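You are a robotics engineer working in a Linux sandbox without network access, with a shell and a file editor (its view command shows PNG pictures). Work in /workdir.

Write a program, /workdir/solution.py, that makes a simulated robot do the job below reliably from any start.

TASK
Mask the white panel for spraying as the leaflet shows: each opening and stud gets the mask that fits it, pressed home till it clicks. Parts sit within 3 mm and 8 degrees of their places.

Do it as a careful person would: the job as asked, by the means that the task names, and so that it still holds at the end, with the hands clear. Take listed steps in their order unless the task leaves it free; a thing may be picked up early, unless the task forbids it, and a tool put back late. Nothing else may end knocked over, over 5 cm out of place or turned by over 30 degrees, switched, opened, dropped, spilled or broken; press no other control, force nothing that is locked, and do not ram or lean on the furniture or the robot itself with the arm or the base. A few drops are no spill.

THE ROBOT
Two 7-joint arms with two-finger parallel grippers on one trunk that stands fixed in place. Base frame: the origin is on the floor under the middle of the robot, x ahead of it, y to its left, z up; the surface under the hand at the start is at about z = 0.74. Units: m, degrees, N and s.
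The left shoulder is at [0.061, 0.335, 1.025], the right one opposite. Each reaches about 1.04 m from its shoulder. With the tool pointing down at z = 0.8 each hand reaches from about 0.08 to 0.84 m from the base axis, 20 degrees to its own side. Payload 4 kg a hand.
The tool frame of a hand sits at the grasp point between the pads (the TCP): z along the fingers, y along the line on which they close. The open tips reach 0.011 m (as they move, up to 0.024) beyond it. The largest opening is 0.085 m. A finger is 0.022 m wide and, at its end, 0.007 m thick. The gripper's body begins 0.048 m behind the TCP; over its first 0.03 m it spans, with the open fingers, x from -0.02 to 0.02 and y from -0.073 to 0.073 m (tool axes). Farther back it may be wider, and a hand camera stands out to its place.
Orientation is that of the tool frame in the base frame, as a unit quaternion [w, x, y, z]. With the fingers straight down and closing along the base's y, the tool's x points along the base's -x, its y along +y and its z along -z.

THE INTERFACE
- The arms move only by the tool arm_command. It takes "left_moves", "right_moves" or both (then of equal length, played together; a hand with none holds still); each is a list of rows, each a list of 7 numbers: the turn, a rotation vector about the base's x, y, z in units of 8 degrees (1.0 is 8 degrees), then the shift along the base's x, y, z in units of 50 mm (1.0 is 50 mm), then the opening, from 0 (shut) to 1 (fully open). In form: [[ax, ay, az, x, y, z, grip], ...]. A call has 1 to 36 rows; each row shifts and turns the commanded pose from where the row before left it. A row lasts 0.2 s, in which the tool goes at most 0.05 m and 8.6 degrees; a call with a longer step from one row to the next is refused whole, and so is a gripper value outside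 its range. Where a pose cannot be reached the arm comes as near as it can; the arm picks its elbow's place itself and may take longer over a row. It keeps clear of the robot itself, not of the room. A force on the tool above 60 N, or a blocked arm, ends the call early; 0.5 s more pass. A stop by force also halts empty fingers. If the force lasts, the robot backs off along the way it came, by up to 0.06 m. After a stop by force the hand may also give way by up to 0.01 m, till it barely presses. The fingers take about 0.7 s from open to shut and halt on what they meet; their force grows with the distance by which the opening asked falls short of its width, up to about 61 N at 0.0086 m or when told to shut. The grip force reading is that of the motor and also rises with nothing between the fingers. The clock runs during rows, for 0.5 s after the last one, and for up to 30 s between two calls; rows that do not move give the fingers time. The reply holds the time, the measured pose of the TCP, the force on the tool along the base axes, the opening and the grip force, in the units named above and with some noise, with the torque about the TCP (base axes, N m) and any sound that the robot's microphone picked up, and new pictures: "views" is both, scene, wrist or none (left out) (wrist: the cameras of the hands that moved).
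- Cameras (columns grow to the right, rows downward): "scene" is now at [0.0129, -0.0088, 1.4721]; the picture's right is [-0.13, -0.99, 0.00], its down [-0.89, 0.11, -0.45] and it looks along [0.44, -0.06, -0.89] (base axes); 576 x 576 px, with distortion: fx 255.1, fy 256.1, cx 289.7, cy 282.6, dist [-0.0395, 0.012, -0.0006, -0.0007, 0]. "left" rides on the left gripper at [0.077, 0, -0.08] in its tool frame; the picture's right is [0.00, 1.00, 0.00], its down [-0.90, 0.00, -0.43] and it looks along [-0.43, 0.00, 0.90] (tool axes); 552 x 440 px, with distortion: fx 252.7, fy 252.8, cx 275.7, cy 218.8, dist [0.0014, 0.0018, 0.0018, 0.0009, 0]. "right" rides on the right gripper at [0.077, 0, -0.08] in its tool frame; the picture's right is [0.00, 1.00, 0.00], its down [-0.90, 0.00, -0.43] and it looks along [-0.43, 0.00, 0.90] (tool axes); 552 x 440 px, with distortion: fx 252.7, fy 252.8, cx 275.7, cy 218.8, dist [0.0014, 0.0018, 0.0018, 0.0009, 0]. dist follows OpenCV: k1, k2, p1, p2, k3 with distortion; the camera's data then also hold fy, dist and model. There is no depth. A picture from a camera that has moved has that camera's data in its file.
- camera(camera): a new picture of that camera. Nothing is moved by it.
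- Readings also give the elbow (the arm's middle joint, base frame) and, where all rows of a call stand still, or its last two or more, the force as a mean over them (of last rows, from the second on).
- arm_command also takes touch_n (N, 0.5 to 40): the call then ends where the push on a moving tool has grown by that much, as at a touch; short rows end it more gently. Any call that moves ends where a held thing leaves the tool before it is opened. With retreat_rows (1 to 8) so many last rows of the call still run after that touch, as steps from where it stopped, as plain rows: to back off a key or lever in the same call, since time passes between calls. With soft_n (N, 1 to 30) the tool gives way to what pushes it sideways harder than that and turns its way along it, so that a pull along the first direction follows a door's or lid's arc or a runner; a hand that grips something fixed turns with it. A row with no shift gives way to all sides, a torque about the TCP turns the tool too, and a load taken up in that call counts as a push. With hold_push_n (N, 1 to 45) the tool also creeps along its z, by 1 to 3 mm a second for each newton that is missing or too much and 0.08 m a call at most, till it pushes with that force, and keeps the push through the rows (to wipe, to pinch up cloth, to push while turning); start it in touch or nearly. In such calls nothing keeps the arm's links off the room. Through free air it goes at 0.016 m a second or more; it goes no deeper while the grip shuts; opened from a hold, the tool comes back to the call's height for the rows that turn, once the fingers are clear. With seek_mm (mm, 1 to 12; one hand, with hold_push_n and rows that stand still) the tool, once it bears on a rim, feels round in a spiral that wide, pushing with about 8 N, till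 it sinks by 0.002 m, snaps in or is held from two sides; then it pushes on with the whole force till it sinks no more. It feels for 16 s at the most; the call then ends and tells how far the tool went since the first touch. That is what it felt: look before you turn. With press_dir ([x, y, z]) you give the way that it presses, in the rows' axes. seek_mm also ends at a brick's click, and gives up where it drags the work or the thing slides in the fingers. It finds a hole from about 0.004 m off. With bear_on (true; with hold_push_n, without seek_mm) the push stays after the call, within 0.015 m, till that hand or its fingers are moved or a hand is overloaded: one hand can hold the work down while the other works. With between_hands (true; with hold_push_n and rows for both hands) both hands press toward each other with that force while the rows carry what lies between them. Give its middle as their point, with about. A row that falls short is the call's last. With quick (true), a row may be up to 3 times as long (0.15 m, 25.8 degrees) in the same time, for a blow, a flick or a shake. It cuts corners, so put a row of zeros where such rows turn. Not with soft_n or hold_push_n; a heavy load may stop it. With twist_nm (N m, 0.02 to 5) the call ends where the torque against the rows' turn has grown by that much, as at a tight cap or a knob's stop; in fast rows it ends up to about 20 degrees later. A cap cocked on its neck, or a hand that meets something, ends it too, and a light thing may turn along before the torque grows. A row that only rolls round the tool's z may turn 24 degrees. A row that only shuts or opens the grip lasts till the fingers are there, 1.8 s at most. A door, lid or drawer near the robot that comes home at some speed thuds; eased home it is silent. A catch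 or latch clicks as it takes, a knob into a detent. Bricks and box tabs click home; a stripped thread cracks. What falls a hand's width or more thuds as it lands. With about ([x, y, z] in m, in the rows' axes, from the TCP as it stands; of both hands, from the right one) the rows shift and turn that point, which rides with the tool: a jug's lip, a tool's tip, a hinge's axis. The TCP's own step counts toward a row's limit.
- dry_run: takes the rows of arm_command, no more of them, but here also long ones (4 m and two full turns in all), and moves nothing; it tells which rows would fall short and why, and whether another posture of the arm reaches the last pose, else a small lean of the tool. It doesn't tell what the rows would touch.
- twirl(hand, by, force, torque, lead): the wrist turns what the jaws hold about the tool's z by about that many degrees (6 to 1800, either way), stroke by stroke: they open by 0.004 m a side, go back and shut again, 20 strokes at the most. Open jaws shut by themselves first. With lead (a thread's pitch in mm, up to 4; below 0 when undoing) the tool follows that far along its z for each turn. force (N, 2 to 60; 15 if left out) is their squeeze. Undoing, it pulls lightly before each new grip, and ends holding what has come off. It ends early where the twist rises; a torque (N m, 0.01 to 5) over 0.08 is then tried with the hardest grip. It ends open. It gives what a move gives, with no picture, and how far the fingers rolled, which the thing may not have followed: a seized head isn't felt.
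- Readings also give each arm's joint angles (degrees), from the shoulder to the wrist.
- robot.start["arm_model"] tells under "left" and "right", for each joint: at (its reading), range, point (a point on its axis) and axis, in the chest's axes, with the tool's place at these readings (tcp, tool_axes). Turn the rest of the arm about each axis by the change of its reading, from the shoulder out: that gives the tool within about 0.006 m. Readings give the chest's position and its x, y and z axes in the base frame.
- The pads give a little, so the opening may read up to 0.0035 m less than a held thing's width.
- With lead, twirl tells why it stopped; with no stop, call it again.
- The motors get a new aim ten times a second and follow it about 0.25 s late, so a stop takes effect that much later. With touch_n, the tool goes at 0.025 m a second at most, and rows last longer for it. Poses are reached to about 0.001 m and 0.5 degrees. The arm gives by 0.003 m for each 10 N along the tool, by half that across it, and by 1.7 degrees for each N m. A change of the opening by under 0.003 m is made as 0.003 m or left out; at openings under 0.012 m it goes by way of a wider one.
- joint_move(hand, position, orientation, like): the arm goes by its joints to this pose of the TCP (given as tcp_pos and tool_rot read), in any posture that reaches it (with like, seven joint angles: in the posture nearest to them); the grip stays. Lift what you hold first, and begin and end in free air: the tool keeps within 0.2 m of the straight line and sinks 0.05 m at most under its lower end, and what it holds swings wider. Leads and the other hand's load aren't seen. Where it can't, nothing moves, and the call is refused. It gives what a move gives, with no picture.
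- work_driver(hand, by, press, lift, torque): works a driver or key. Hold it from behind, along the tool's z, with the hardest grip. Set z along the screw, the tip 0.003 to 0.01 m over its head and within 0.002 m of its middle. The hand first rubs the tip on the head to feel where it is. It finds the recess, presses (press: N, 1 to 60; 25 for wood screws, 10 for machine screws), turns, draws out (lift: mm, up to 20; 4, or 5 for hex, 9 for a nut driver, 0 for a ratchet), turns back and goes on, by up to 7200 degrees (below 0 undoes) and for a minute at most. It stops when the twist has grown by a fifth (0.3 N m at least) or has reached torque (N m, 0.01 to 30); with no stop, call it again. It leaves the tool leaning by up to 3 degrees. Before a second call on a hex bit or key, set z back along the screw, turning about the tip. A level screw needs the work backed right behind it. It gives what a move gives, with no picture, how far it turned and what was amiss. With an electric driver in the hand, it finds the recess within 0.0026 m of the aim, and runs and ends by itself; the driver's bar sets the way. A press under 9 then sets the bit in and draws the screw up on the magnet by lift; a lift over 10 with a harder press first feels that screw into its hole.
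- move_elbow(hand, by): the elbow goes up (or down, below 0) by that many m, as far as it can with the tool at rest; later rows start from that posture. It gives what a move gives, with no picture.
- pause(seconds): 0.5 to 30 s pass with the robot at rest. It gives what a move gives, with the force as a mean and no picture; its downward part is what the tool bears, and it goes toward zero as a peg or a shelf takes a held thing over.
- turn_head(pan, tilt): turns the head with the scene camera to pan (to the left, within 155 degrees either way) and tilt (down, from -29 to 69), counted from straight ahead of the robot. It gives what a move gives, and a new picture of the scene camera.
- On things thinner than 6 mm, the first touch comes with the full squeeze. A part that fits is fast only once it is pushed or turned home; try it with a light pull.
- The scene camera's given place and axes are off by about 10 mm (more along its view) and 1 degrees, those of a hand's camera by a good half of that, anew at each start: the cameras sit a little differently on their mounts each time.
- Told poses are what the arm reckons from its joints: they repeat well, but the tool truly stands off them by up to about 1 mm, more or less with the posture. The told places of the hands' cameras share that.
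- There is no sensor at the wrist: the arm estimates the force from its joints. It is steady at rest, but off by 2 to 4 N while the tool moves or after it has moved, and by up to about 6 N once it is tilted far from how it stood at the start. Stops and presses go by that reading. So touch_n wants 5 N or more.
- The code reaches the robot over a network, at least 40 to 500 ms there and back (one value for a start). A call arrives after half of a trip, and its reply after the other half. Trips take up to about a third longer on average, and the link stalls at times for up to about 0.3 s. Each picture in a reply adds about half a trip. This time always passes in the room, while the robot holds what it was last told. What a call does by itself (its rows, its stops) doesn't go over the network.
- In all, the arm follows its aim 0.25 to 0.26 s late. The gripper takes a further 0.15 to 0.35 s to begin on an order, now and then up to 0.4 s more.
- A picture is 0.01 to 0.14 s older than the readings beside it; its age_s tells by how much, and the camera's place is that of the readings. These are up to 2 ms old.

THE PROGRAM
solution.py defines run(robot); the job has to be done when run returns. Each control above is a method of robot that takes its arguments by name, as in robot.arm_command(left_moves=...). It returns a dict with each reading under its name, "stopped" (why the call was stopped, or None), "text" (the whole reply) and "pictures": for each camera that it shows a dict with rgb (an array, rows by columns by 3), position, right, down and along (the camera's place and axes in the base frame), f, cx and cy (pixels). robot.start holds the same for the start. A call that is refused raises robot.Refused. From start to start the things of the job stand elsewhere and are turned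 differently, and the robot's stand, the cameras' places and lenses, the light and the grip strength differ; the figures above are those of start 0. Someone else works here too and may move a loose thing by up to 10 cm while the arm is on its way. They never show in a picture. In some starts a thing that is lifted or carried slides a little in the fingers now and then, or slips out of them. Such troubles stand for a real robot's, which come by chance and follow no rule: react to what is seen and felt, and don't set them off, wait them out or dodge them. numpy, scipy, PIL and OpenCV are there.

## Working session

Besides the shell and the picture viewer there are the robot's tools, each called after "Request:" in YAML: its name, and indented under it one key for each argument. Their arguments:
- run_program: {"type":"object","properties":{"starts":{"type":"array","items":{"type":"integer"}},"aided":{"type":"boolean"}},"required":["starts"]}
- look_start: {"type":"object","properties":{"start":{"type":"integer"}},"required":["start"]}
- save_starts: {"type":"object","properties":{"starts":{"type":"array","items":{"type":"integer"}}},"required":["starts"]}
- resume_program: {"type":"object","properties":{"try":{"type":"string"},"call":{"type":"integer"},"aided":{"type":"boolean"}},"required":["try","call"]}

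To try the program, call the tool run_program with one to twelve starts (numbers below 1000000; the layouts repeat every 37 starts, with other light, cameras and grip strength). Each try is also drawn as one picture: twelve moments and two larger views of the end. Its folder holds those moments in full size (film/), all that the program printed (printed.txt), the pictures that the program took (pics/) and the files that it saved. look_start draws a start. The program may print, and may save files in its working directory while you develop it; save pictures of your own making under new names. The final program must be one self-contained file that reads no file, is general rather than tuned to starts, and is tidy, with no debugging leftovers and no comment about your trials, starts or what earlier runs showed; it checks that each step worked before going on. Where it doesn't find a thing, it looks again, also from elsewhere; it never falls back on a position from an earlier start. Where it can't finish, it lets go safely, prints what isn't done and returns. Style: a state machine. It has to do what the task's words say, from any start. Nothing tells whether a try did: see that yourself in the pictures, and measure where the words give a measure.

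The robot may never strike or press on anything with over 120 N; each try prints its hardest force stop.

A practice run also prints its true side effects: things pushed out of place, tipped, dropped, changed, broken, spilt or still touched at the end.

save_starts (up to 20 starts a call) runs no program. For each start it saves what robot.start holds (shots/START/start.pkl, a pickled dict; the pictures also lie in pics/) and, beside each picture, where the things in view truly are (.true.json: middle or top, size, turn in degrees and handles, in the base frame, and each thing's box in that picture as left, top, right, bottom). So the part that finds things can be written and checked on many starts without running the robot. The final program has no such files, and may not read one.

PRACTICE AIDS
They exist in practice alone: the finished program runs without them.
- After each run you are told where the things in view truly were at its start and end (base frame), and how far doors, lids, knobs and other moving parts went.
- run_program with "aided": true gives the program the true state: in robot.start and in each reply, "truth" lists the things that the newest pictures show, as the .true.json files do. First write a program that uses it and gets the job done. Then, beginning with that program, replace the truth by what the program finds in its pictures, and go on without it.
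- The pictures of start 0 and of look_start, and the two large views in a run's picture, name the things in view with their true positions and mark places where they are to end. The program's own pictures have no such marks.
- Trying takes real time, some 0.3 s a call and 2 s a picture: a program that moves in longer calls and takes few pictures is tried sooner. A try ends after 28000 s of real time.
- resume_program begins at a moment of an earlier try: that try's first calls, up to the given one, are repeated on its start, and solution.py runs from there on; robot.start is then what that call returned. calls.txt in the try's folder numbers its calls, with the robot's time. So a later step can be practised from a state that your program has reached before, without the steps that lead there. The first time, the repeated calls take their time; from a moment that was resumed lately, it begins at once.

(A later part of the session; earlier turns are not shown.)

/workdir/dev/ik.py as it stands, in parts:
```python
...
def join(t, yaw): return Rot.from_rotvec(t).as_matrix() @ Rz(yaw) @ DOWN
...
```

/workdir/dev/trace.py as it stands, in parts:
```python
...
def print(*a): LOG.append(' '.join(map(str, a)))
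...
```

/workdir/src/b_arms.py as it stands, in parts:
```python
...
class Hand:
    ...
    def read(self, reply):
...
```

View /tmp/m1.png

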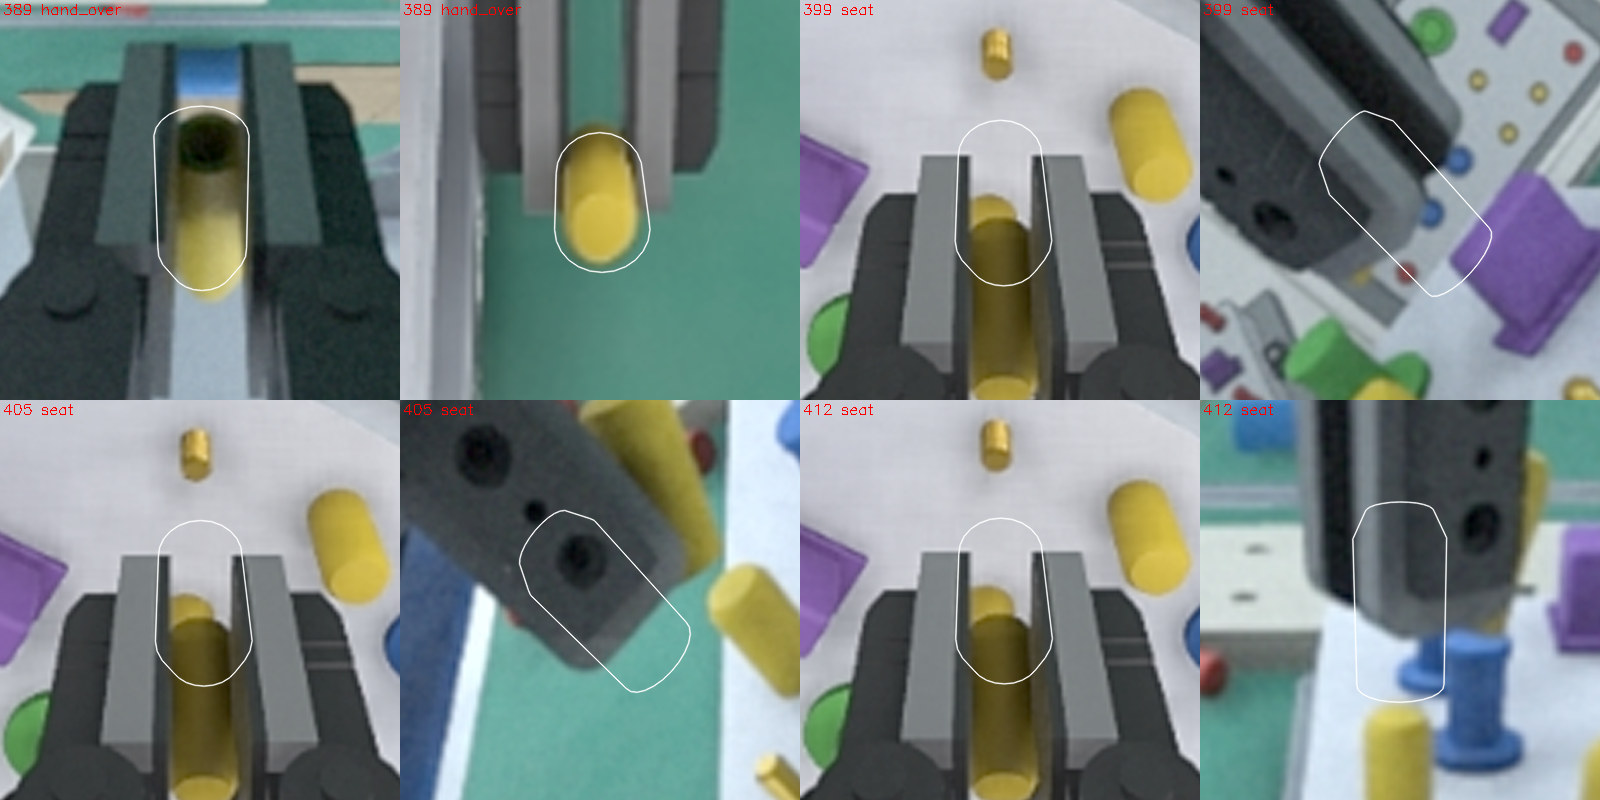

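```bash
cd /workdir; cat src/c_* src/d_*
```

```text
# ---------------------------------------------------------------- cameras

# Colours relative to the panel's white, with the least and the most light that each may get.
PALETTE = {'black': ((0.21, 0.21, 0.22), 0.0, 2.1), 'purple': ((0.58, 0.38, 0.73), 0.2, 1.5),
           'green': ((0.33, 0.7, 0.28), 0.15, 1.6), 'blue': ((0.22, 0.39, 0.68), 0.2, 1.6),
           'yellow': ((0.97, 0.82, 0.23), 0.15, 1.4), 'red': ((0.82, 0.28, 0.25), 0.15, 1.5),
           'table': ((0.28, 0.54, 0.45), 0.2, 1.6), 'rack': ((0.94, 0.9, 0.81), 0.45, 1.3),
           'white': ((0.98, 1, 1.02), 0.45, 1.4)}


class View:
    """One picture with its camera: x to the right, y down, z along the view."""

    def __init__(self, picture, hand, hands):
        self.hand = hand
        self.rgb = np.asarray(picture['rgb'])
        u, _, vt = np.linalg.svd(np.array([picture['right'], picture['down'], picture['along']]).T)
        self.told = pose(u @ vt, picture['position'])
        self.focal = np.array([picture['f'], picture.get('fy', picture['f'])])
        self.centre = np.array([picture['cx'], picture['cy']])
        self.dist = np.array(picture.get('dist', [0] * 5), float)
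        self.size = np.array(self.rgb.shape[1::-1])
        self.tool = hand.pose
        self.grippers = [(each.pose, hand_boxes(each.opening)) for each in hands]
        self.local, self.doubt = np.eye(4), 1.2 * MM
        self.classes = None

    @property
    def camera(self):
        return self.told @ self.hand.mount_error @ self.local

    @property
    def eye(self):
        return self.camera[:3, 3]

    def project(self, points, camera=None):
        camera = self.camera if camera is None else camera
        q = (np.asarray(points, float) - camera[:3, 3]) @ camera[:3, :3]
        depth = np.maximum(q[..., 2], 1e-3)
        x, y = np.clip(q[..., 0] / depth, -2, 2), np.clip(q[..., 1] / depth, -2, 2)
        k1, k2, p1, p2, k3 = self.dist
        r2 = x * x + y * y
        k = 1 + r2 * (k1 + r2 * (k2 + r2 * k3))
        bent = [x * k + 2 * p1 * x * y + p2 * (r2 + 2 * x * x), y * k + p1 * (r2 + 2 * y * y) + 2 * p2 * x * y]
        return np.stack(bent, -1) * self.focal + self.centre

    def flatten(self, pixels):
        """Pixels as points on the plane at unit depth."""
        K = np.array([[self.focal[0], 0, self.centre[0]], [0, self.focal[1], self.centre[1]], [0, 0, 1]])
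        return cv2.undistortPoints(np.asarray(pixels, float).reshape(-1, 1, 2), K, self.dist)[:, 0]

    def rays(self, pixels):
        flat = self.flatten(pixels)
        rays = np.column_stack([flat, np.ones(len(flat))]) @ self.camera[:3, :3].T
        return rays / np.linalg.norm(rays, axis=1)[:, None]

    def on_level(self, pixels, z):
        rays = self.rays(pixels)
        return self.eye + rays * ((z - self.eye[2]) / np.minimum(rays[:, 2], -1e-3))[:, None]

    def inside(self, pixels, border=0):
        return np.all((pixels >= border) & (pixels <= self.size - 1 - border), axis=-1)

    def sample(self, image, points):
        """The image's values where a grid of points in the room shows."""
        uv = self.project(points).astype(np.float32)
        return cv2.remap(image, uv[..., 0], uv[..., 1], cv2.INTER_LINEAR)

    def shows(self, colour):
        """The pixels that have this colour of the palette."""
        if self.classes is None:
            rgb = cv2.GaussianBlur((self.rgb / self.hand.white).astype(np.float32), (0, 0), 0.7)
            power, misses = (rgb ** 2).sum(2), []
            for shade, least, most in PALETTE.values():
                along = rgb @ np.float32(unit(shade))
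                light = np.clip(along, least * norm(shade), most * norm(shade))
                misses.append(power - 2 * light * along + light ** 2)
            self.classes = np.argmin(misses, 0).astype(np.uint8)
        return self.classes == list(PALETTE).index(colour)

    def to_solids(self, rays, solids, around, radius):
        """How far rays run to those boxes of the solids that come near the line of sight to a place."""
        distance = np.full(len(rays), np.inf)
        for frame, boxes in solids:
            eye, place = carry(inverse(frame), [self.eye, around])
            middles, sizes = boxes.mean(1) - eye, np.linalg.norm(boxes[:, 1] - boxes[:, 0], axis=1)
            near = np.linalg.norm(np.cross(middles, unit(place - eye)), axis=1) < sizes / 2 + radius
            distance = np.minimum(distance, first_hit(eye, rays @ frame[:3, :3], boxes[near]))
        return distance


def level_grid(xs, ys, z):
    gx, gy = np.meshgrid(xs, ys, indexing='ij')
    return np.stack([gx, gy, np.full_like(gx, z)], -1)


# ---------------------------------------------------------------- landmarks: the panel, the racks, the pads

PANEL_TOP = TABLE_Z + 42 * MM
PANEL_HALF = (65, 110)
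ROUND_HOLES = ((48, 94, 3.7), (48, -94, 3.7), (-48, 94, 3.7), (-48, -94, 3.7),
               (36, -44, 12), (-30, 12, 7), (-36, 52, 7))
SQUARE_HOLES = ((36, 30, 14, 28), (0, 82, 4.4, 12.1), (0, -82, 4.4, 12.1))
RACKS, RACK_LEVEL = ((-25, 225, 100, 55), (-25, -225, 100, 55)), -28
ARM_SLACK = np.array([0.7, 0.7, 0.7, 3, 3, 3]) * MM
MOUNT_SLACK = np.array([8, 8, 8, 20, 20, 20]) * MM


def edge(start, end, dark, spacing):
    """Marks along an edge given in mm. Each is a point, the edge's direction, and the way to its dark side."""
    points = np.linspace(start, end, int(3 + norm(np.subtract(end, start)) / spacing))
    return [(point * MM, unit(np.subtract(end, start)), dark) for point in points]


def rectangle(x, y, hx, hy, z, outward, corner, spacing):
    marks = []
    for n, reach, length in ((X, hx, hy), (-X, hx, hy), (Y, hy, hx), (-Y, hy, hx)):
        middle, span = (x, y, z) + n * (reach + 0.15 * outward), np.cross(Z, n) * (length - corner)
        marks += edge(middle - span, middle + span, outward * n, spacing)
    return marks


def panel_marks():
    marks = rectangle(0, 0, *PANEL_HALF, 0, 1, 12, 8)
    for hole in SQUARE_HOLES:
        marks += rectangle(*hole, 0, -1, 2, 8)
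    for x, y, r in ROUND_HOLES:
        for a in np.linspace(0, 2 * np.pi, int(10 + 2 * r), endpoint=False):
            n = spin(Z * a) @ X
            marks.append((((x, y, 0) + (r - 0.15) * n) * MM, np.cross(Z, n), -n))
    return marks


def pad_marks(side):
    """The edges of a fully open finger's pad, in the tool frame."""
    inner, backing, outer = 42.5 * side, 43.85 * side, 49 * side
    return (edge((-10.8, inner, -22), (-10.8, inner, 6), X, 3) + edge((-7, inner, 11), (7, inner, 11), -Z, 2)
            + edge((11, backing, -23), (11, backing, 7), -side * Y, 3)
            + edge((11, outer, -23), (11, outer, -2), side * Y, 3))


PANEL_MARKS = np.array(panel_marks())
BENCH_MARKS = np.array(panel_marks() + [mark for rack in RACKS for mark in rectangle(*rack, RACK_LEVEL, 1, 12, 8)])
PAD_MARKS = np.array(pad_marks(1) + pad_marks(-1))


def panel_template(yaw):
    grid = level_grid(np.arange(-90.0, 91), np.arange(-130.0, 131), 0) @ spin(Z * yaw)
    x, y = grid[..., 0], grid[..., 1]
    shade = np.where((abs(x) < PANEL_HALF[0]) & (abs(y) < PANEL_HALF[1]), 1, 0.4)
    for a, b, r in ROUND_HOLES:
        shade[np.hypot(x - a, y - b) < r] = 0
    for a, b, hx, hy in SQUARE_HOLES:
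        shade[(abs(x - a) < hx) & (abs(y - b) < hy)] = 0
    return cv2.GaussianBlur(shade.astype(np.float32), (0, 0), 1.5)[::2, ::2]


def spot_panel(view, yaws=range(-20, 21, 2)):
    """How well the panel's drawing matches somewhere in the view, and the rough pose there."""
    xs, ys = np.arange(0.28, 1.0, 2 * MM), np.arange(-0.5, 0.5, 2 * MM)
    top = view.sample(view.rgb[..., 2].astype(np.float32), level_grid(xs, ys, PANEL_TOP))
    best = (0, None)
    for yaw in np.radians(yaws):
        template = panel_template(yaw)
        _, score, _, (col, row) = cv2.minMaxLoc(cv2.matchTemplate(top, template, cv2.TM_CCOEFF_NORMED))
        if score > best[0]:
            x, y = xs[row + template.shape[0] // 2], ys[col + template.shape[1] // 2]
            best = (score, flat_pose(x, y, PANEL_TOP, yaw))
    return best


class Trace:
    """Marks that were found in a picture, within reach pixels of where they were expected."""

    def __init__(self, view, image, frame, marks, reach, solids=(), dimmest=0.62):
        self.view = view
        points = carry(frame, marks[:, 0])
        uv = view.project(points)
        along, dark = (view.project(points + 1e-4 * marks[:, i] @ frame[:3, :3].T) - uv for i in (1, 2))
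        across = along[:, ::-1] * (1, -1) / (np.linalg.norm(along, axis=1)[:, None] + 1e-12)
        across *= np.sign((dark * across).sum(1))[:, None]
        steps = np.arange(-reach - 2, reach + 2.01, 0.25)
        scan = uv[:, None] + across[:, None] * steps[None, :, None]
        distances = np.linalg.norm(points - view.eye, axis=1)
        good = view.inside(scan, 1).all(1) & ((points - view.eye) @ view.camera[:3, 2] > 0.5 * distances)
        good &= view.to_solids((points - view.eye) / distances[:, None], solids, points[0], 1) > distances
        shade = map_coordinates(image.astype(float), [scan[..., 1], scan[..., 0]], order=1)
        bright = np.percentile(shade[good, 0], 75) if good.any() else 255
        fall = -4 * gaussian_filter1d(shade, 2, axis=1, order=1)
        middle = fall[:, 1:-1]
        peaks = (middle > fall[:, :-2]) & (middle >= fall[:, 2:]) & (abs(steps[1:-1]) <= reach)
        peaks &= middle > np.maximum(0.04 * bright, 0.3 * middle.max(1, keepdims=True))
        good &= peaks.any(1) & (shade[:, 0] > dimmest * bright)
        k, i = peaks.argmax(1) + 1, np.arange(len(uv))
        a, b, c = fall[i, k - 1], fall[i, k], fall[i, k + 1]
        offset = steps[k] + 0.125 * (a - c) / np.minimum(a - 2 * b + c, -1e-9)
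        self.points, self.pixels, self.across = marks[good, 0], (uv + across * offset[:, None])[good], across[good]

    def errors(self, camera, frame):
        return ((self.view.project(carry(frame, self.points), camera) - self.pixels) * self.across).sum(1)


def register(view, panel, marks, slack, reaches, solids=()):
    """Corrects one view's camera by the landmarks. Returns how many agree, and the covariance of its pose."""
    base, image = view.told @ view.hand.mount_error, view.rgb.min(2)
    for reach in reaches:
        trace = Trace(view, image, panel, marks, reach, list(solids) + view.grippers)

        def residual(x):
            return np.concatenate([soften(trace.errors(base @ nudge(x), panel), 0.15 * reach) / 0.5, x / slack])

        view.local = nudge(gauss_newton(residual, small_step(view.local), 6))
    errors = trace.errors(view.camera, panel)
    agree = abs(errors) < 0.8
    J = np.column_stack([trace.errors(view.camera @ nudge(1e-5 * e), panel) - errors for e in np.eye(6)])[agree] / 1e-5
    return int(agree.sum()), np.linalg.inv(J.T @ J + np.diag(slack ** -2.0))


def centre_on_panel(view, panel):
    """Moves a view's camera so that the panel shows where it is expected; False if it doesn't show."""
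    score, seen = spot_panel(view, np.degrees(rotvec(panel[:3, :3])[2]) + np.arange(-4, 5, 2))
    if score < 0.55 or gap(seen, panel)[0] > 0.04:
        return False
    view.local = inverse(view.camera) @ panel @ inverse(seen) @ view.camera @ view.local
    return True


def trace_pads(views, reach):
    """The pads' edges in the mean of one hand's pictures, in which only the open fingers stand still."""
    image = np.mean([np.sqrt(view.rgb[..., 1].astype(float)) for view in views], axis=0)
    return Trace(views[0], image, views[0].tool, PAD_MARKS, reach, dimmest=0)


def adjust(hands, panel, cameras, pads):
    """Sets the cameras' mounts so that they best explain the registered cameras and the pads; returns the panel."""
    def unpack(x):
        return {hand: nudge(x[6 * i:6 * i + 6]) for i, hand in enumerate(hands)}, panel @ flat_pose(*x[-4:])

    def residual(x):
        mounts, moved = unpack(x)
        out = [x[:-4] / np.tile(MOUNT_SLACK, len(hands)), [(moved[2, 3] - PANEL_TOP) / MM]]
        for view, camera, weight in cameras:
            miss = inverse(moved @ inverse(panel) @ camera) @ view.told @ mounts[view.hand]
            out.append(soften(weight @ small_step(miss), 3))
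        for trace in pads:
            out.append(soften(trace.errors(trace.view.told @ mounts[trace.view.hand], trace.view.tool), 1))
        return np.concatenate(out)

    start = np.concatenate([small_step(hand.mount_error) for hand in hands] + [np.zeros(4)])
    mounts, moved = unpack(gauss_newton(residual, start, 12))
    for hand in hands:
        hand.mount_error = mounts[hand]
    return moved


def calibrate(views, panel, hands):
    """Finds how the cameras sit on their hands. Returns the panel's exact pose and the views that show it."""
    for pad_reach in (0, 7, 3):
        cameras = []
        for view in views:
            if pad_reach or centre_on_panel(view, panel):
                marks, reaches = (BENCH_MARKS, (4, 2, 1.5)) if pad_reach else (PANEL_MARKS, (5, 3, 2, 1.5))
                count, covariance = register(view, panel, marks, 2 * MOUNT_SLACK, reaches)
                if count >= 90:
                    weight = np.linalg.cholesky(np.linalg.inv(covariance + np.diag(ARM_SLACK ** 2))).T
                    cameras.append((view, view.camera, weight))
            view.local = np.eye(4)
        pads = [trace_pads([view for view in views if view.hand is hand], pad_reach) for hand in hands if pad_reach]
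        panel = adjust(hands, panel, cameras, pads)
    return panel, [view for view, _, _ in cameras]


def balance(views, panel):
    """Takes each camera's white from the panel's top."""
    spots = carry(panel, level_grid(np.arange(-55, 56, 10) * MM, np.arange(-100, 101, 10) * MM, 0))
    for hand in {view.hand for view in views}:
        shades = np.vstack([view.sample(view.rgb, spots)[view.inside(view.project(spots), 2)]
                            for view in views if view.hand is hand])
        hand.white = np.median(shades[shades.min(1) >= np.percentile(shades.min(1), 25)], axis=0)
```

```bash
cd /workdir; cat src/g_*; cat src/*.py | awk 'length>120{print NR": "length}' | wc -l; which pyflakes flake8 pylint; python3 -c "import pyflakes" 
```

```text
# ---------------------------------------------------------------- the bench and what lies on it

# In mm from the middle of the panel's foot: plate, panel, clamps, racks, rack pegs, the neighbour's nozzle stand.
FIXTURES = np.array([(-75, -130, 0, 75, 130, 12), (-65, -110, 12, 65, 110, 42),
                     (-14, 111, 12, 14, 128, 30), (-14, -128, 12, 14, -111, 30),
                     (-125, 170, 0, 75, 280, 14), (-125, -280, 0, 75, -170, 14),
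                     (-62, -227, 14, -58, -223, 24), (-97, -191, 14, -93, -187, 24),
                     (-97, -263, 14, -93, -259, 24), (5, -510, 0, 45, -412, 40)]).reshape(-1, 2, 3) * MM
POCKETS = ((45, 225, 15, 29), (-5, 197, 6, 13), (-5, 253, 6, 13), (45, -225, 12, 12), (-5, -199, 7, 7),
           (-5, -251, 7, 7), (-52, 199, 4, 4), (-52, 251, 4, 4), (-97, 199, 4, 4), (-97, 251, 4, 4))
LEAFLET_HALF, LEAFLET_DEPTH, LEAFLET_HEIGHT, LEAFLET_SLOPE = 0.21, 0.195, 0.265, 1.75
NEIGHBOURS_LEAFLETS = ((0.11, -0.62), (0.11, 0.76))
TABLE_FRONT, WALL = -0.21, 0.31
MAP_CORNER, MAP_SHAPE = np.array([0.1, -0.9]), (1100, 1800)
LEAST_SCORE = 0.68


class Relief:
    """A map of heights with cells of 1 mm, and its versions with the obstacles widened."""

    def __init__(self, heights=None):
        self.heights = np.full(MAP_SHAPE, TABLE_Z, np.float32) if heights is None else heights.copy()
        self.widened = {}

    def add(self, points, cut=False):
        """Raises the map (or cuts it down) to the points' greatest height, all over their convex footprint."""
        cells = (points[:, :2] - MAP_CORNER) / MM
        low = np.clip(cells.min(0).astype(int), 0, MAP_SHAPE)
        patch = self.heights[low[0]:max(0, int(cells[:, 0].max()) + 2), low[1]:max(0, int(cells[:, 1].max()) + 2)]
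        if patch.size:
            hull = cv2.convexHull(np.round(cells - low)[:, ::-1].astype(np.int32))
            drawn = cv2.fillConvexPoly(patch.copy(), hull, float(points[:, 2].max()))
            patch[:] = drawn if cut else np.maximum(patch, drawn)

    def add_box(self, frame, box, cut=False):
        self.add(carry(frame, list(itertools.product(*np.transpose(box)))), cut)

    def add_leaflet(self, frame):
        for x in np.arange(0, LEAFLET_DEPTH, 2 * MM):
            top = min(LEAFLET_HEIGHT, LEAFLET_SLOPE * (x + 2 * MM))
            self.add_box(frame, [(x, -LEAFLET_HALF, 0), (x + 2 * MM, LEAFLET_HALF, top)])

    def at(self, points, widen=0):
        """The greatest height within so many mm of each point; the least, if they are negative."""
        if widen not in self.widened:
            shape = cv2.MORPH_ELLIPSE if widen < 6 else cv2.MORPH_RECT
            disc = cv2.getStructuringElement(shape, (2 * abs(widen) + 1,) * 2)
            self.widened[widen] = (cv2.dilate if widen > 0 else cv2.erode)(self.heights, disc)
        cells = np.round((np.asarray(points)[..., :2] - MAP_CORNER) / MM).astype(int)
        return self.widened[widen][cells[..., 0].clip(0, MAP_SHAPE[0] - 1), cells[..., 1].clip(0, MAP_SHAPE[1] - 1)]

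    def room(self, points, widen):
        """How far the lowest of the points stays above the map."""
        return float((points[..., 2] - self.at(points, widen)).min())


class Bench:
    """The work place as far as it is known: the panel, its surroundings, and the masks."""

    def __init__(self):
        self.loose, self.seated, self.studs, self.clutter = [], {}, [], []
        self.panel = self.foot = self.fixtures = self.leaflets = self.ground = self.support = None
        self.fixed = Relief(Relief().heights + 0.12)
        self.relief_key = self.last_relief = None

    def set_up(self, panel, leaflet=None):
        """Draws the fixed things; while the leaflet's place is unknown, it may be anywhere behind the panel."""
        self.panel, self.foot = panel, shifted(panel, Z * (TABLE_Z - PANEL_TOP))
        self.fixtures = [(self.foot, FIXTURES)]
        self.studs = [Mask(STUD, panel @ place) for place in STUD.places]
        self.ground = Relief()
        for box in FIXTURES[[0, 1, 4, 5]]:
            self.ground.add_box(self.foot, box)
        self.support = Relief(self.ground.heights)
        for x, y, hx, hy in POCKETS:
            self.support.add_box(self.foot, np.array([(x - hx, y - hy, 3), (x + hx, y + hy, 3)]) * MM, cut=True)
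        self.fixed = Relief()
        for box in list(FIXTURES) + [[(WALL, -1.5, 0), (1, 1.5, 0.6)]]:
            self.fixed.add_box(self.foot, box)
        guesses = [(0.085, -0.09), (0.085, 0.09)] if leaflet is None else []
        self.leaflets = [self.foot @ flat_pose(x, y, 0, 0) for x, y in list(NEIGHBOURS_LEAFLETS) + guesses]
        self.leaflets += [] if leaflet is None else [leaflet]
        for frame in self.leaflets:
            self.fixed.add_leaflet(frame)
        if leaflet is not None:
            sheet = np.array([[(0, -LEAFLET_HALF, -3 * MM), (0.306, LEAFLET_HALF, 0)]])
            self.fixtures.append((leaflet @ pose(spin(-Y * np.arctan(LEAFLET_SLOPE))), sheet))
        self.relief_key = None

    def point(self, x, y, z=0):
        return carry(self.foot, (x, y, z))

    def place(self, kind, index):
        return self.panel @ kind.places[index]

    def free_places(self, kind):
        return [index for index in range(len(kind.places)) if (kind, index) not in self.seated]

    def dark_holes(self):
        holes = [(x, y, r, r) for x, y, r in ROUND_HOLES] + list(SQUARE_HOLES[len(self.seated) > 0:])
        return [(self.panel, np.array([[(x - a, y - b, -1), (x + a, y + b, 0)] for x, y, a, b in holes]) * MM)]

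    def register(self, view, held=()):
        """Corrects a view's camera by the panel and the racks; returns how many of their marks agree."""
        solids = [(mask.pose, mask.kind.boxes + [[-1.5 * MM], [1.5 * MM]]) for mask in self.things() + list(held)]
        return register(view, self.panel, BENCH_MARKS, 2 * ARM_SLACK, (4, 2, 1.5), solids)[0]

    def floor(self, points):
        """What each point may rest on; one that seems to lie deep in a wall is taken to be beside it."""
        near = self.support.at(points, -2)
        return np.where(points[:, 2] > near - 3 * MM, near, self.support.at(points, -6))

    def things(self):
        return self.studs + list(self.seated.values()) + self.loose

    def relief(self, without=()):
        masks = [mask for mask in self.things() if mask not in without]
        key = [mask.pose.tobytes() for mask in masks] + [len(self.clutter)]
        if key != self.relief_key:
            self.relief_key, self.last_relief = key, Relief(self.fixed.heights)
            for mask in masks:
                for piece in mask.kind.pieces:
                    self.last_relief.add(carry(mask.pose, piece))
            for points in self.clutter:
                self.last_relief.add(points)
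        return self.last_relief

    def headroom(self, points):
        """The room that a moving hand has beyond its safety margin."""
        return self.relief().room(points, 15) - 15 * MM

    def votes(self, views, colour, points):
        """For each point, how many views show the colour there and how many have it in sight."""
        hits, sights = np.zeros((2, len(points)))
        for view in views:
            pixels, lines = view.project(points), points - view.eye
            distances = np.linalg.norm(lines, axis=1)
            open_to_view = view.inside(pixels, 1) & (lines @ view.camera[:3, 2] > 0.5 * distances)
            cover = view.to_solids(lines / distances[:, None], self.fixtures + view.grippers, points[0], 2)
            open_to_view &= cover > distances
            sights += open_to_view
            hits += open_to_view & (map_coordinates(view.shows(colour), pixels.T[::-1], order=0) > 0)
        return hits, sights

    def find_leaflet(self, views):
        """The leaflet's front edge: behind it no view shows the bare table."""
        xs, ys = np.arange(0.04, 0.26, 2 * MM), np.arange(-0.38, 0.35, 2 * MM)
        grid = carry(self.foot, level_grid(xs, ys, 0))
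        free = np.max([view.sample(view.shows('table').astype(np.float32), grid) for view in views], axis=0)
        best = (-np.inf, None)
        for yaw in np.radians(np.arange(-10, 10.1, 0.5)):
            local = level_grid(np.arange(-0.036, 0.11, 2 * MM), np.arange(-0.24, 0.241, 2 * MM), 0) @ spin(Z * yaw)
            beyond = np.maximum(-local[..., 0], abs(local[..., 1]) - LEAFLET_HALF)
            template = np.clip(beyond / MM, -1, 1) * (abs(beyond) < 12 * MM) * (local[..., 0] < 0.08)
            scores = cv2.matchTemplate(2 * free - 1, template.astype(np.float32), cv2.TM_CCORR)
            _, score, _, (col, row) = cv2.minMaxLoc(scores)
            if score / abs(template).sum() > best[0]:
                best = (score / abs(template).sum(), self.foot @ flat_pose(xs[row] + 0.036, ys[col] + 0.24, 0, yaw))
        return best[1] if best[0] > 0.4 else None

    def sightings(self, views, kind, place, radius, mask=None):
        """The best sightings of a place, with all known masks but this one left out of them."""
        others = [other for other in self.things() if other is not mask and other.kind.colour == kind.colour
                  and norm(other.middle - place) < 0.15]
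        found = []
        for view in sorted(views, key=lambda view: norm(view.eye - place)):
            if len(found) < 5 and view.inside(view.project(place), 3):
                sighting = Sighting(view, kind, place, radius, self, others)
                found += [sighting] if sighting.usable and len(sighting.contour) >= 15 else []
        return found

    def patches(self, views, kind):
        """Groups of points, just above the ground, where most views that see them show the kind's colour."""
        cell = 2 * MM
        grid = carry(self.foot, level_grid(np.arange(TABLE_FRONT, WALL - 0.02, cell), np.arange(-0.56, 0.53, cell), 0))
        grid[..., 2] = self.ground.at(grid) + 7 * MM
        maybe = np.max([view.sample(view.shows(kind.colour).astype(np.uint8), grid) for view in views], axis=0) > 0
        maybe &= self.fixed.at(grid) < grid[..., 2] + 6 * MM
        if maybe.any():
            hits, sights = self.votes(views, kind.colour, grid[maybe])
            maybe[maybe] = (hits >= 0.6 * sights) & (hits >= 2)
        count, labels = cv2.connectedComponents(grown(grown(maybe, -1), 1).astype(np.uint8))
        return [grid[labels == label] for label in range(1, count)]

    def find_masks(self, views):
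        """Finds the loose masks anew; other things of their colours become clutter."""
        self.loose, self.clutter = [], []
        for kind in KINDS:
            for points in self.patches(views, kind):
                self.explain(views, kind, points)
            found = sorted((mask for mask in self.loose if mask.kind is kind), key=lambda mask: -mask.score)
            for mask in found[len(self.free_places(kind)):]:
                self.loose.remove(mask)
                self.clutter.append(carry(mask.pose, kind.outline))

    def explain(self, views, kind, points):
        """Fits masks to a patch of colour until little of it is left."""
        for _ in range(4):
            points = self.unexplained(points, kind)
            if len(points) < (175 if kind is WINDOW else 15):
                return
            middle = points[np.linalg.norm(points - points.mean(0), axis=1).argmin()]
            sightings = self.sightings(views, kind, middle, 2 * kind.radius)
            plausible = len(sightings) > 1 and len(points) < 250 * (kind.radius / 0.018) ** 2
            mask = search(kind, middle, self.floor, sightings) if plausible else None
            if mask is None or mask.score < LEAST_SCORE:
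                if middle[2] < PANEL_TOP:
                    self.clutter.append(points + Z * min(0.03, 0.002 * np.sqrt(len(points))))
                return
            if kind is CAP:
                mask.hollow = hollowness(mask, sightings)
                if mask.hollow < 0:
                    mask.turn_over()
            self.loose.append(mask)

    def unexplained(self, points, kind):
        for mask in self.things():
            if mask.kind.colour == kind.colour and len(points):
                outline = carry(mask.pose, mask.kind.outline)[:, :2] / MM
                hull = cv2.convexHull(outline.astype(np.float32))
                points = points[[cv2.pointPolygonTest(hull, (x, y), True) < -3 for x, y in points[:, :2] / MM]]
        return points
10which: no pyflakes in (/usr/local/sbin:/usr/local/bin:/usr/sbin:/usr/bin:/sbin:/bin)
which: no flake8 in (/usr/local/sbin:/usr/local/bin:/usr/sbin:/usr/bin:/sbin:/bin)
which: no pylint in (/usr/local/sbin:/usr/local/bin:/usr/sbin:/usr/bin:/sbin:/bin)
Traceback (most recent call last):
  File "<string>", line 1, in <module>
    import pyflakes
ModuleNotFoundError: No module named 'pyflakes'
```

```bash
cd /workdir; for f in src/*.py; do awk -v f=$f 'length>120{print f":"FNR": "$0}' $f; done; cat > dev/unused.py <<'E'
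import ast, glob, collections, re
src=''.join(open(f).read() for f in sorted(glob.glob('/workdir/src/*.py')))
t=ast.parse(src)
words=collections.Counter(re.findall(r'[A-Za-z_][A-Za-z_0-9]*', src))
for n in ast.walk(t):
    if isinstance(n,(ast.FunctionDef,ast.ClassDef)) and words[n.name]<2: print('def', n.name)
    if isinstance(n,ast.Name) and isinstance(n.ctx,ast.Store) and words[n.id]<2: print('var', n.id)
    if isinstance(n,ast.Attribute) and isinstance(n.ctx,ast.Store) and words[n.attr]<2: print('attr', n.attr)
    if isinstance(n,ast.alias) and words[(n.asname or n.name)]<2: print('import', n.name)
loads={n.attr for n in ast.walk(t) if isinstance(n,ast.Attribute) and isinstance(n.ctx,ast.Load)}
for n in ast.walk(t):
    if isinstance(n,ast.Attribute) and isinstance(n.ctx,ast.Store) and n.attr not in loads: print('attr never read', n.attr)
    if isinstance(n,ast.FunctionDef):
        st={x.id for x in ast.walk(n) if isinstance(x,ast.Name) and isinstance(x.ctx,ast.Store)}|{a.arg for a in n.args.args}
        ld={x.id for x in ast.walk(n) if isinstance(x,ast.Name) and isinstance(x.ctx,ast.Load)}
        for v in st-ld-{'_','self'}: print('local', n.name, v)
E
python3 dev/unused.py
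```

```text
src/f_fit.py:225:     twists = [np.eye(3), turn(X, 180)] + ([] if kind.round else [turn(X, 90), turn(Y, 90), turn(X, -90), turn(Y, -90), turn(Z, 90)])
src/h_rig.py:221:         """Gives an arm its usual posture back if its elbow has sagged, its wrist has flipped or a joint is at its end."""
src/i_plan.py:207:         swept = carry(tool, level_grid(np.linspace(-9, 9, 5) * MM, np.linspace(-0.5, 0.5, 9) * grip.width, tip_depth(grip.width)))
src/i_plan.py:269:         for azimuth, elevation, distance in itertools.product(range(-15, 121, 15), (22, 30, 38, 48), (0.17, 0.21, 0.26)):
src/j_job.py:79:                     eye = bench.point(x, y * hand.side, z) + 0.02 * min(self.detours, 1) * turn(Z, 137 * self.detours) @ X
src/j_job.py:176:         neighbours = [other for other in bench.loose if any(0 < norm(other.middle - mask.middle) < 0.06 for mask in masks)]
src/j_job.py:197:         seen = align(kind, mask.pose, sightings, bench.floor, spread(np.eye(3), 4 * MM, (tilt, tilt, 15))) if sightings else None
src/j_job.py:204:         (tightness, opening), tool = min(((self.planner.opening_for(mask, grip, T), T) for T in choices[:1 + (degrees < 4)]),
src/j_job.py:250:         goal = align(seen.kind, seen.pose, sightings, None, spread(np.eye(3), 2 * MM, 0.1), (2, 1, 0.5)).pose @ meeting.tool
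src/j_job.py:257:         if not taker.grips_something() or abs(taker.opening + MM - meeting.grip.width) > (5 if kind is CAP else 3.5) * MM:
def on_level
def locate
def survey
def choose
def dispatch
def hand_over
def seat
def press
def recover
def inspect
def give_up
def finish
var PAD_LENGTH
attr never read force
```

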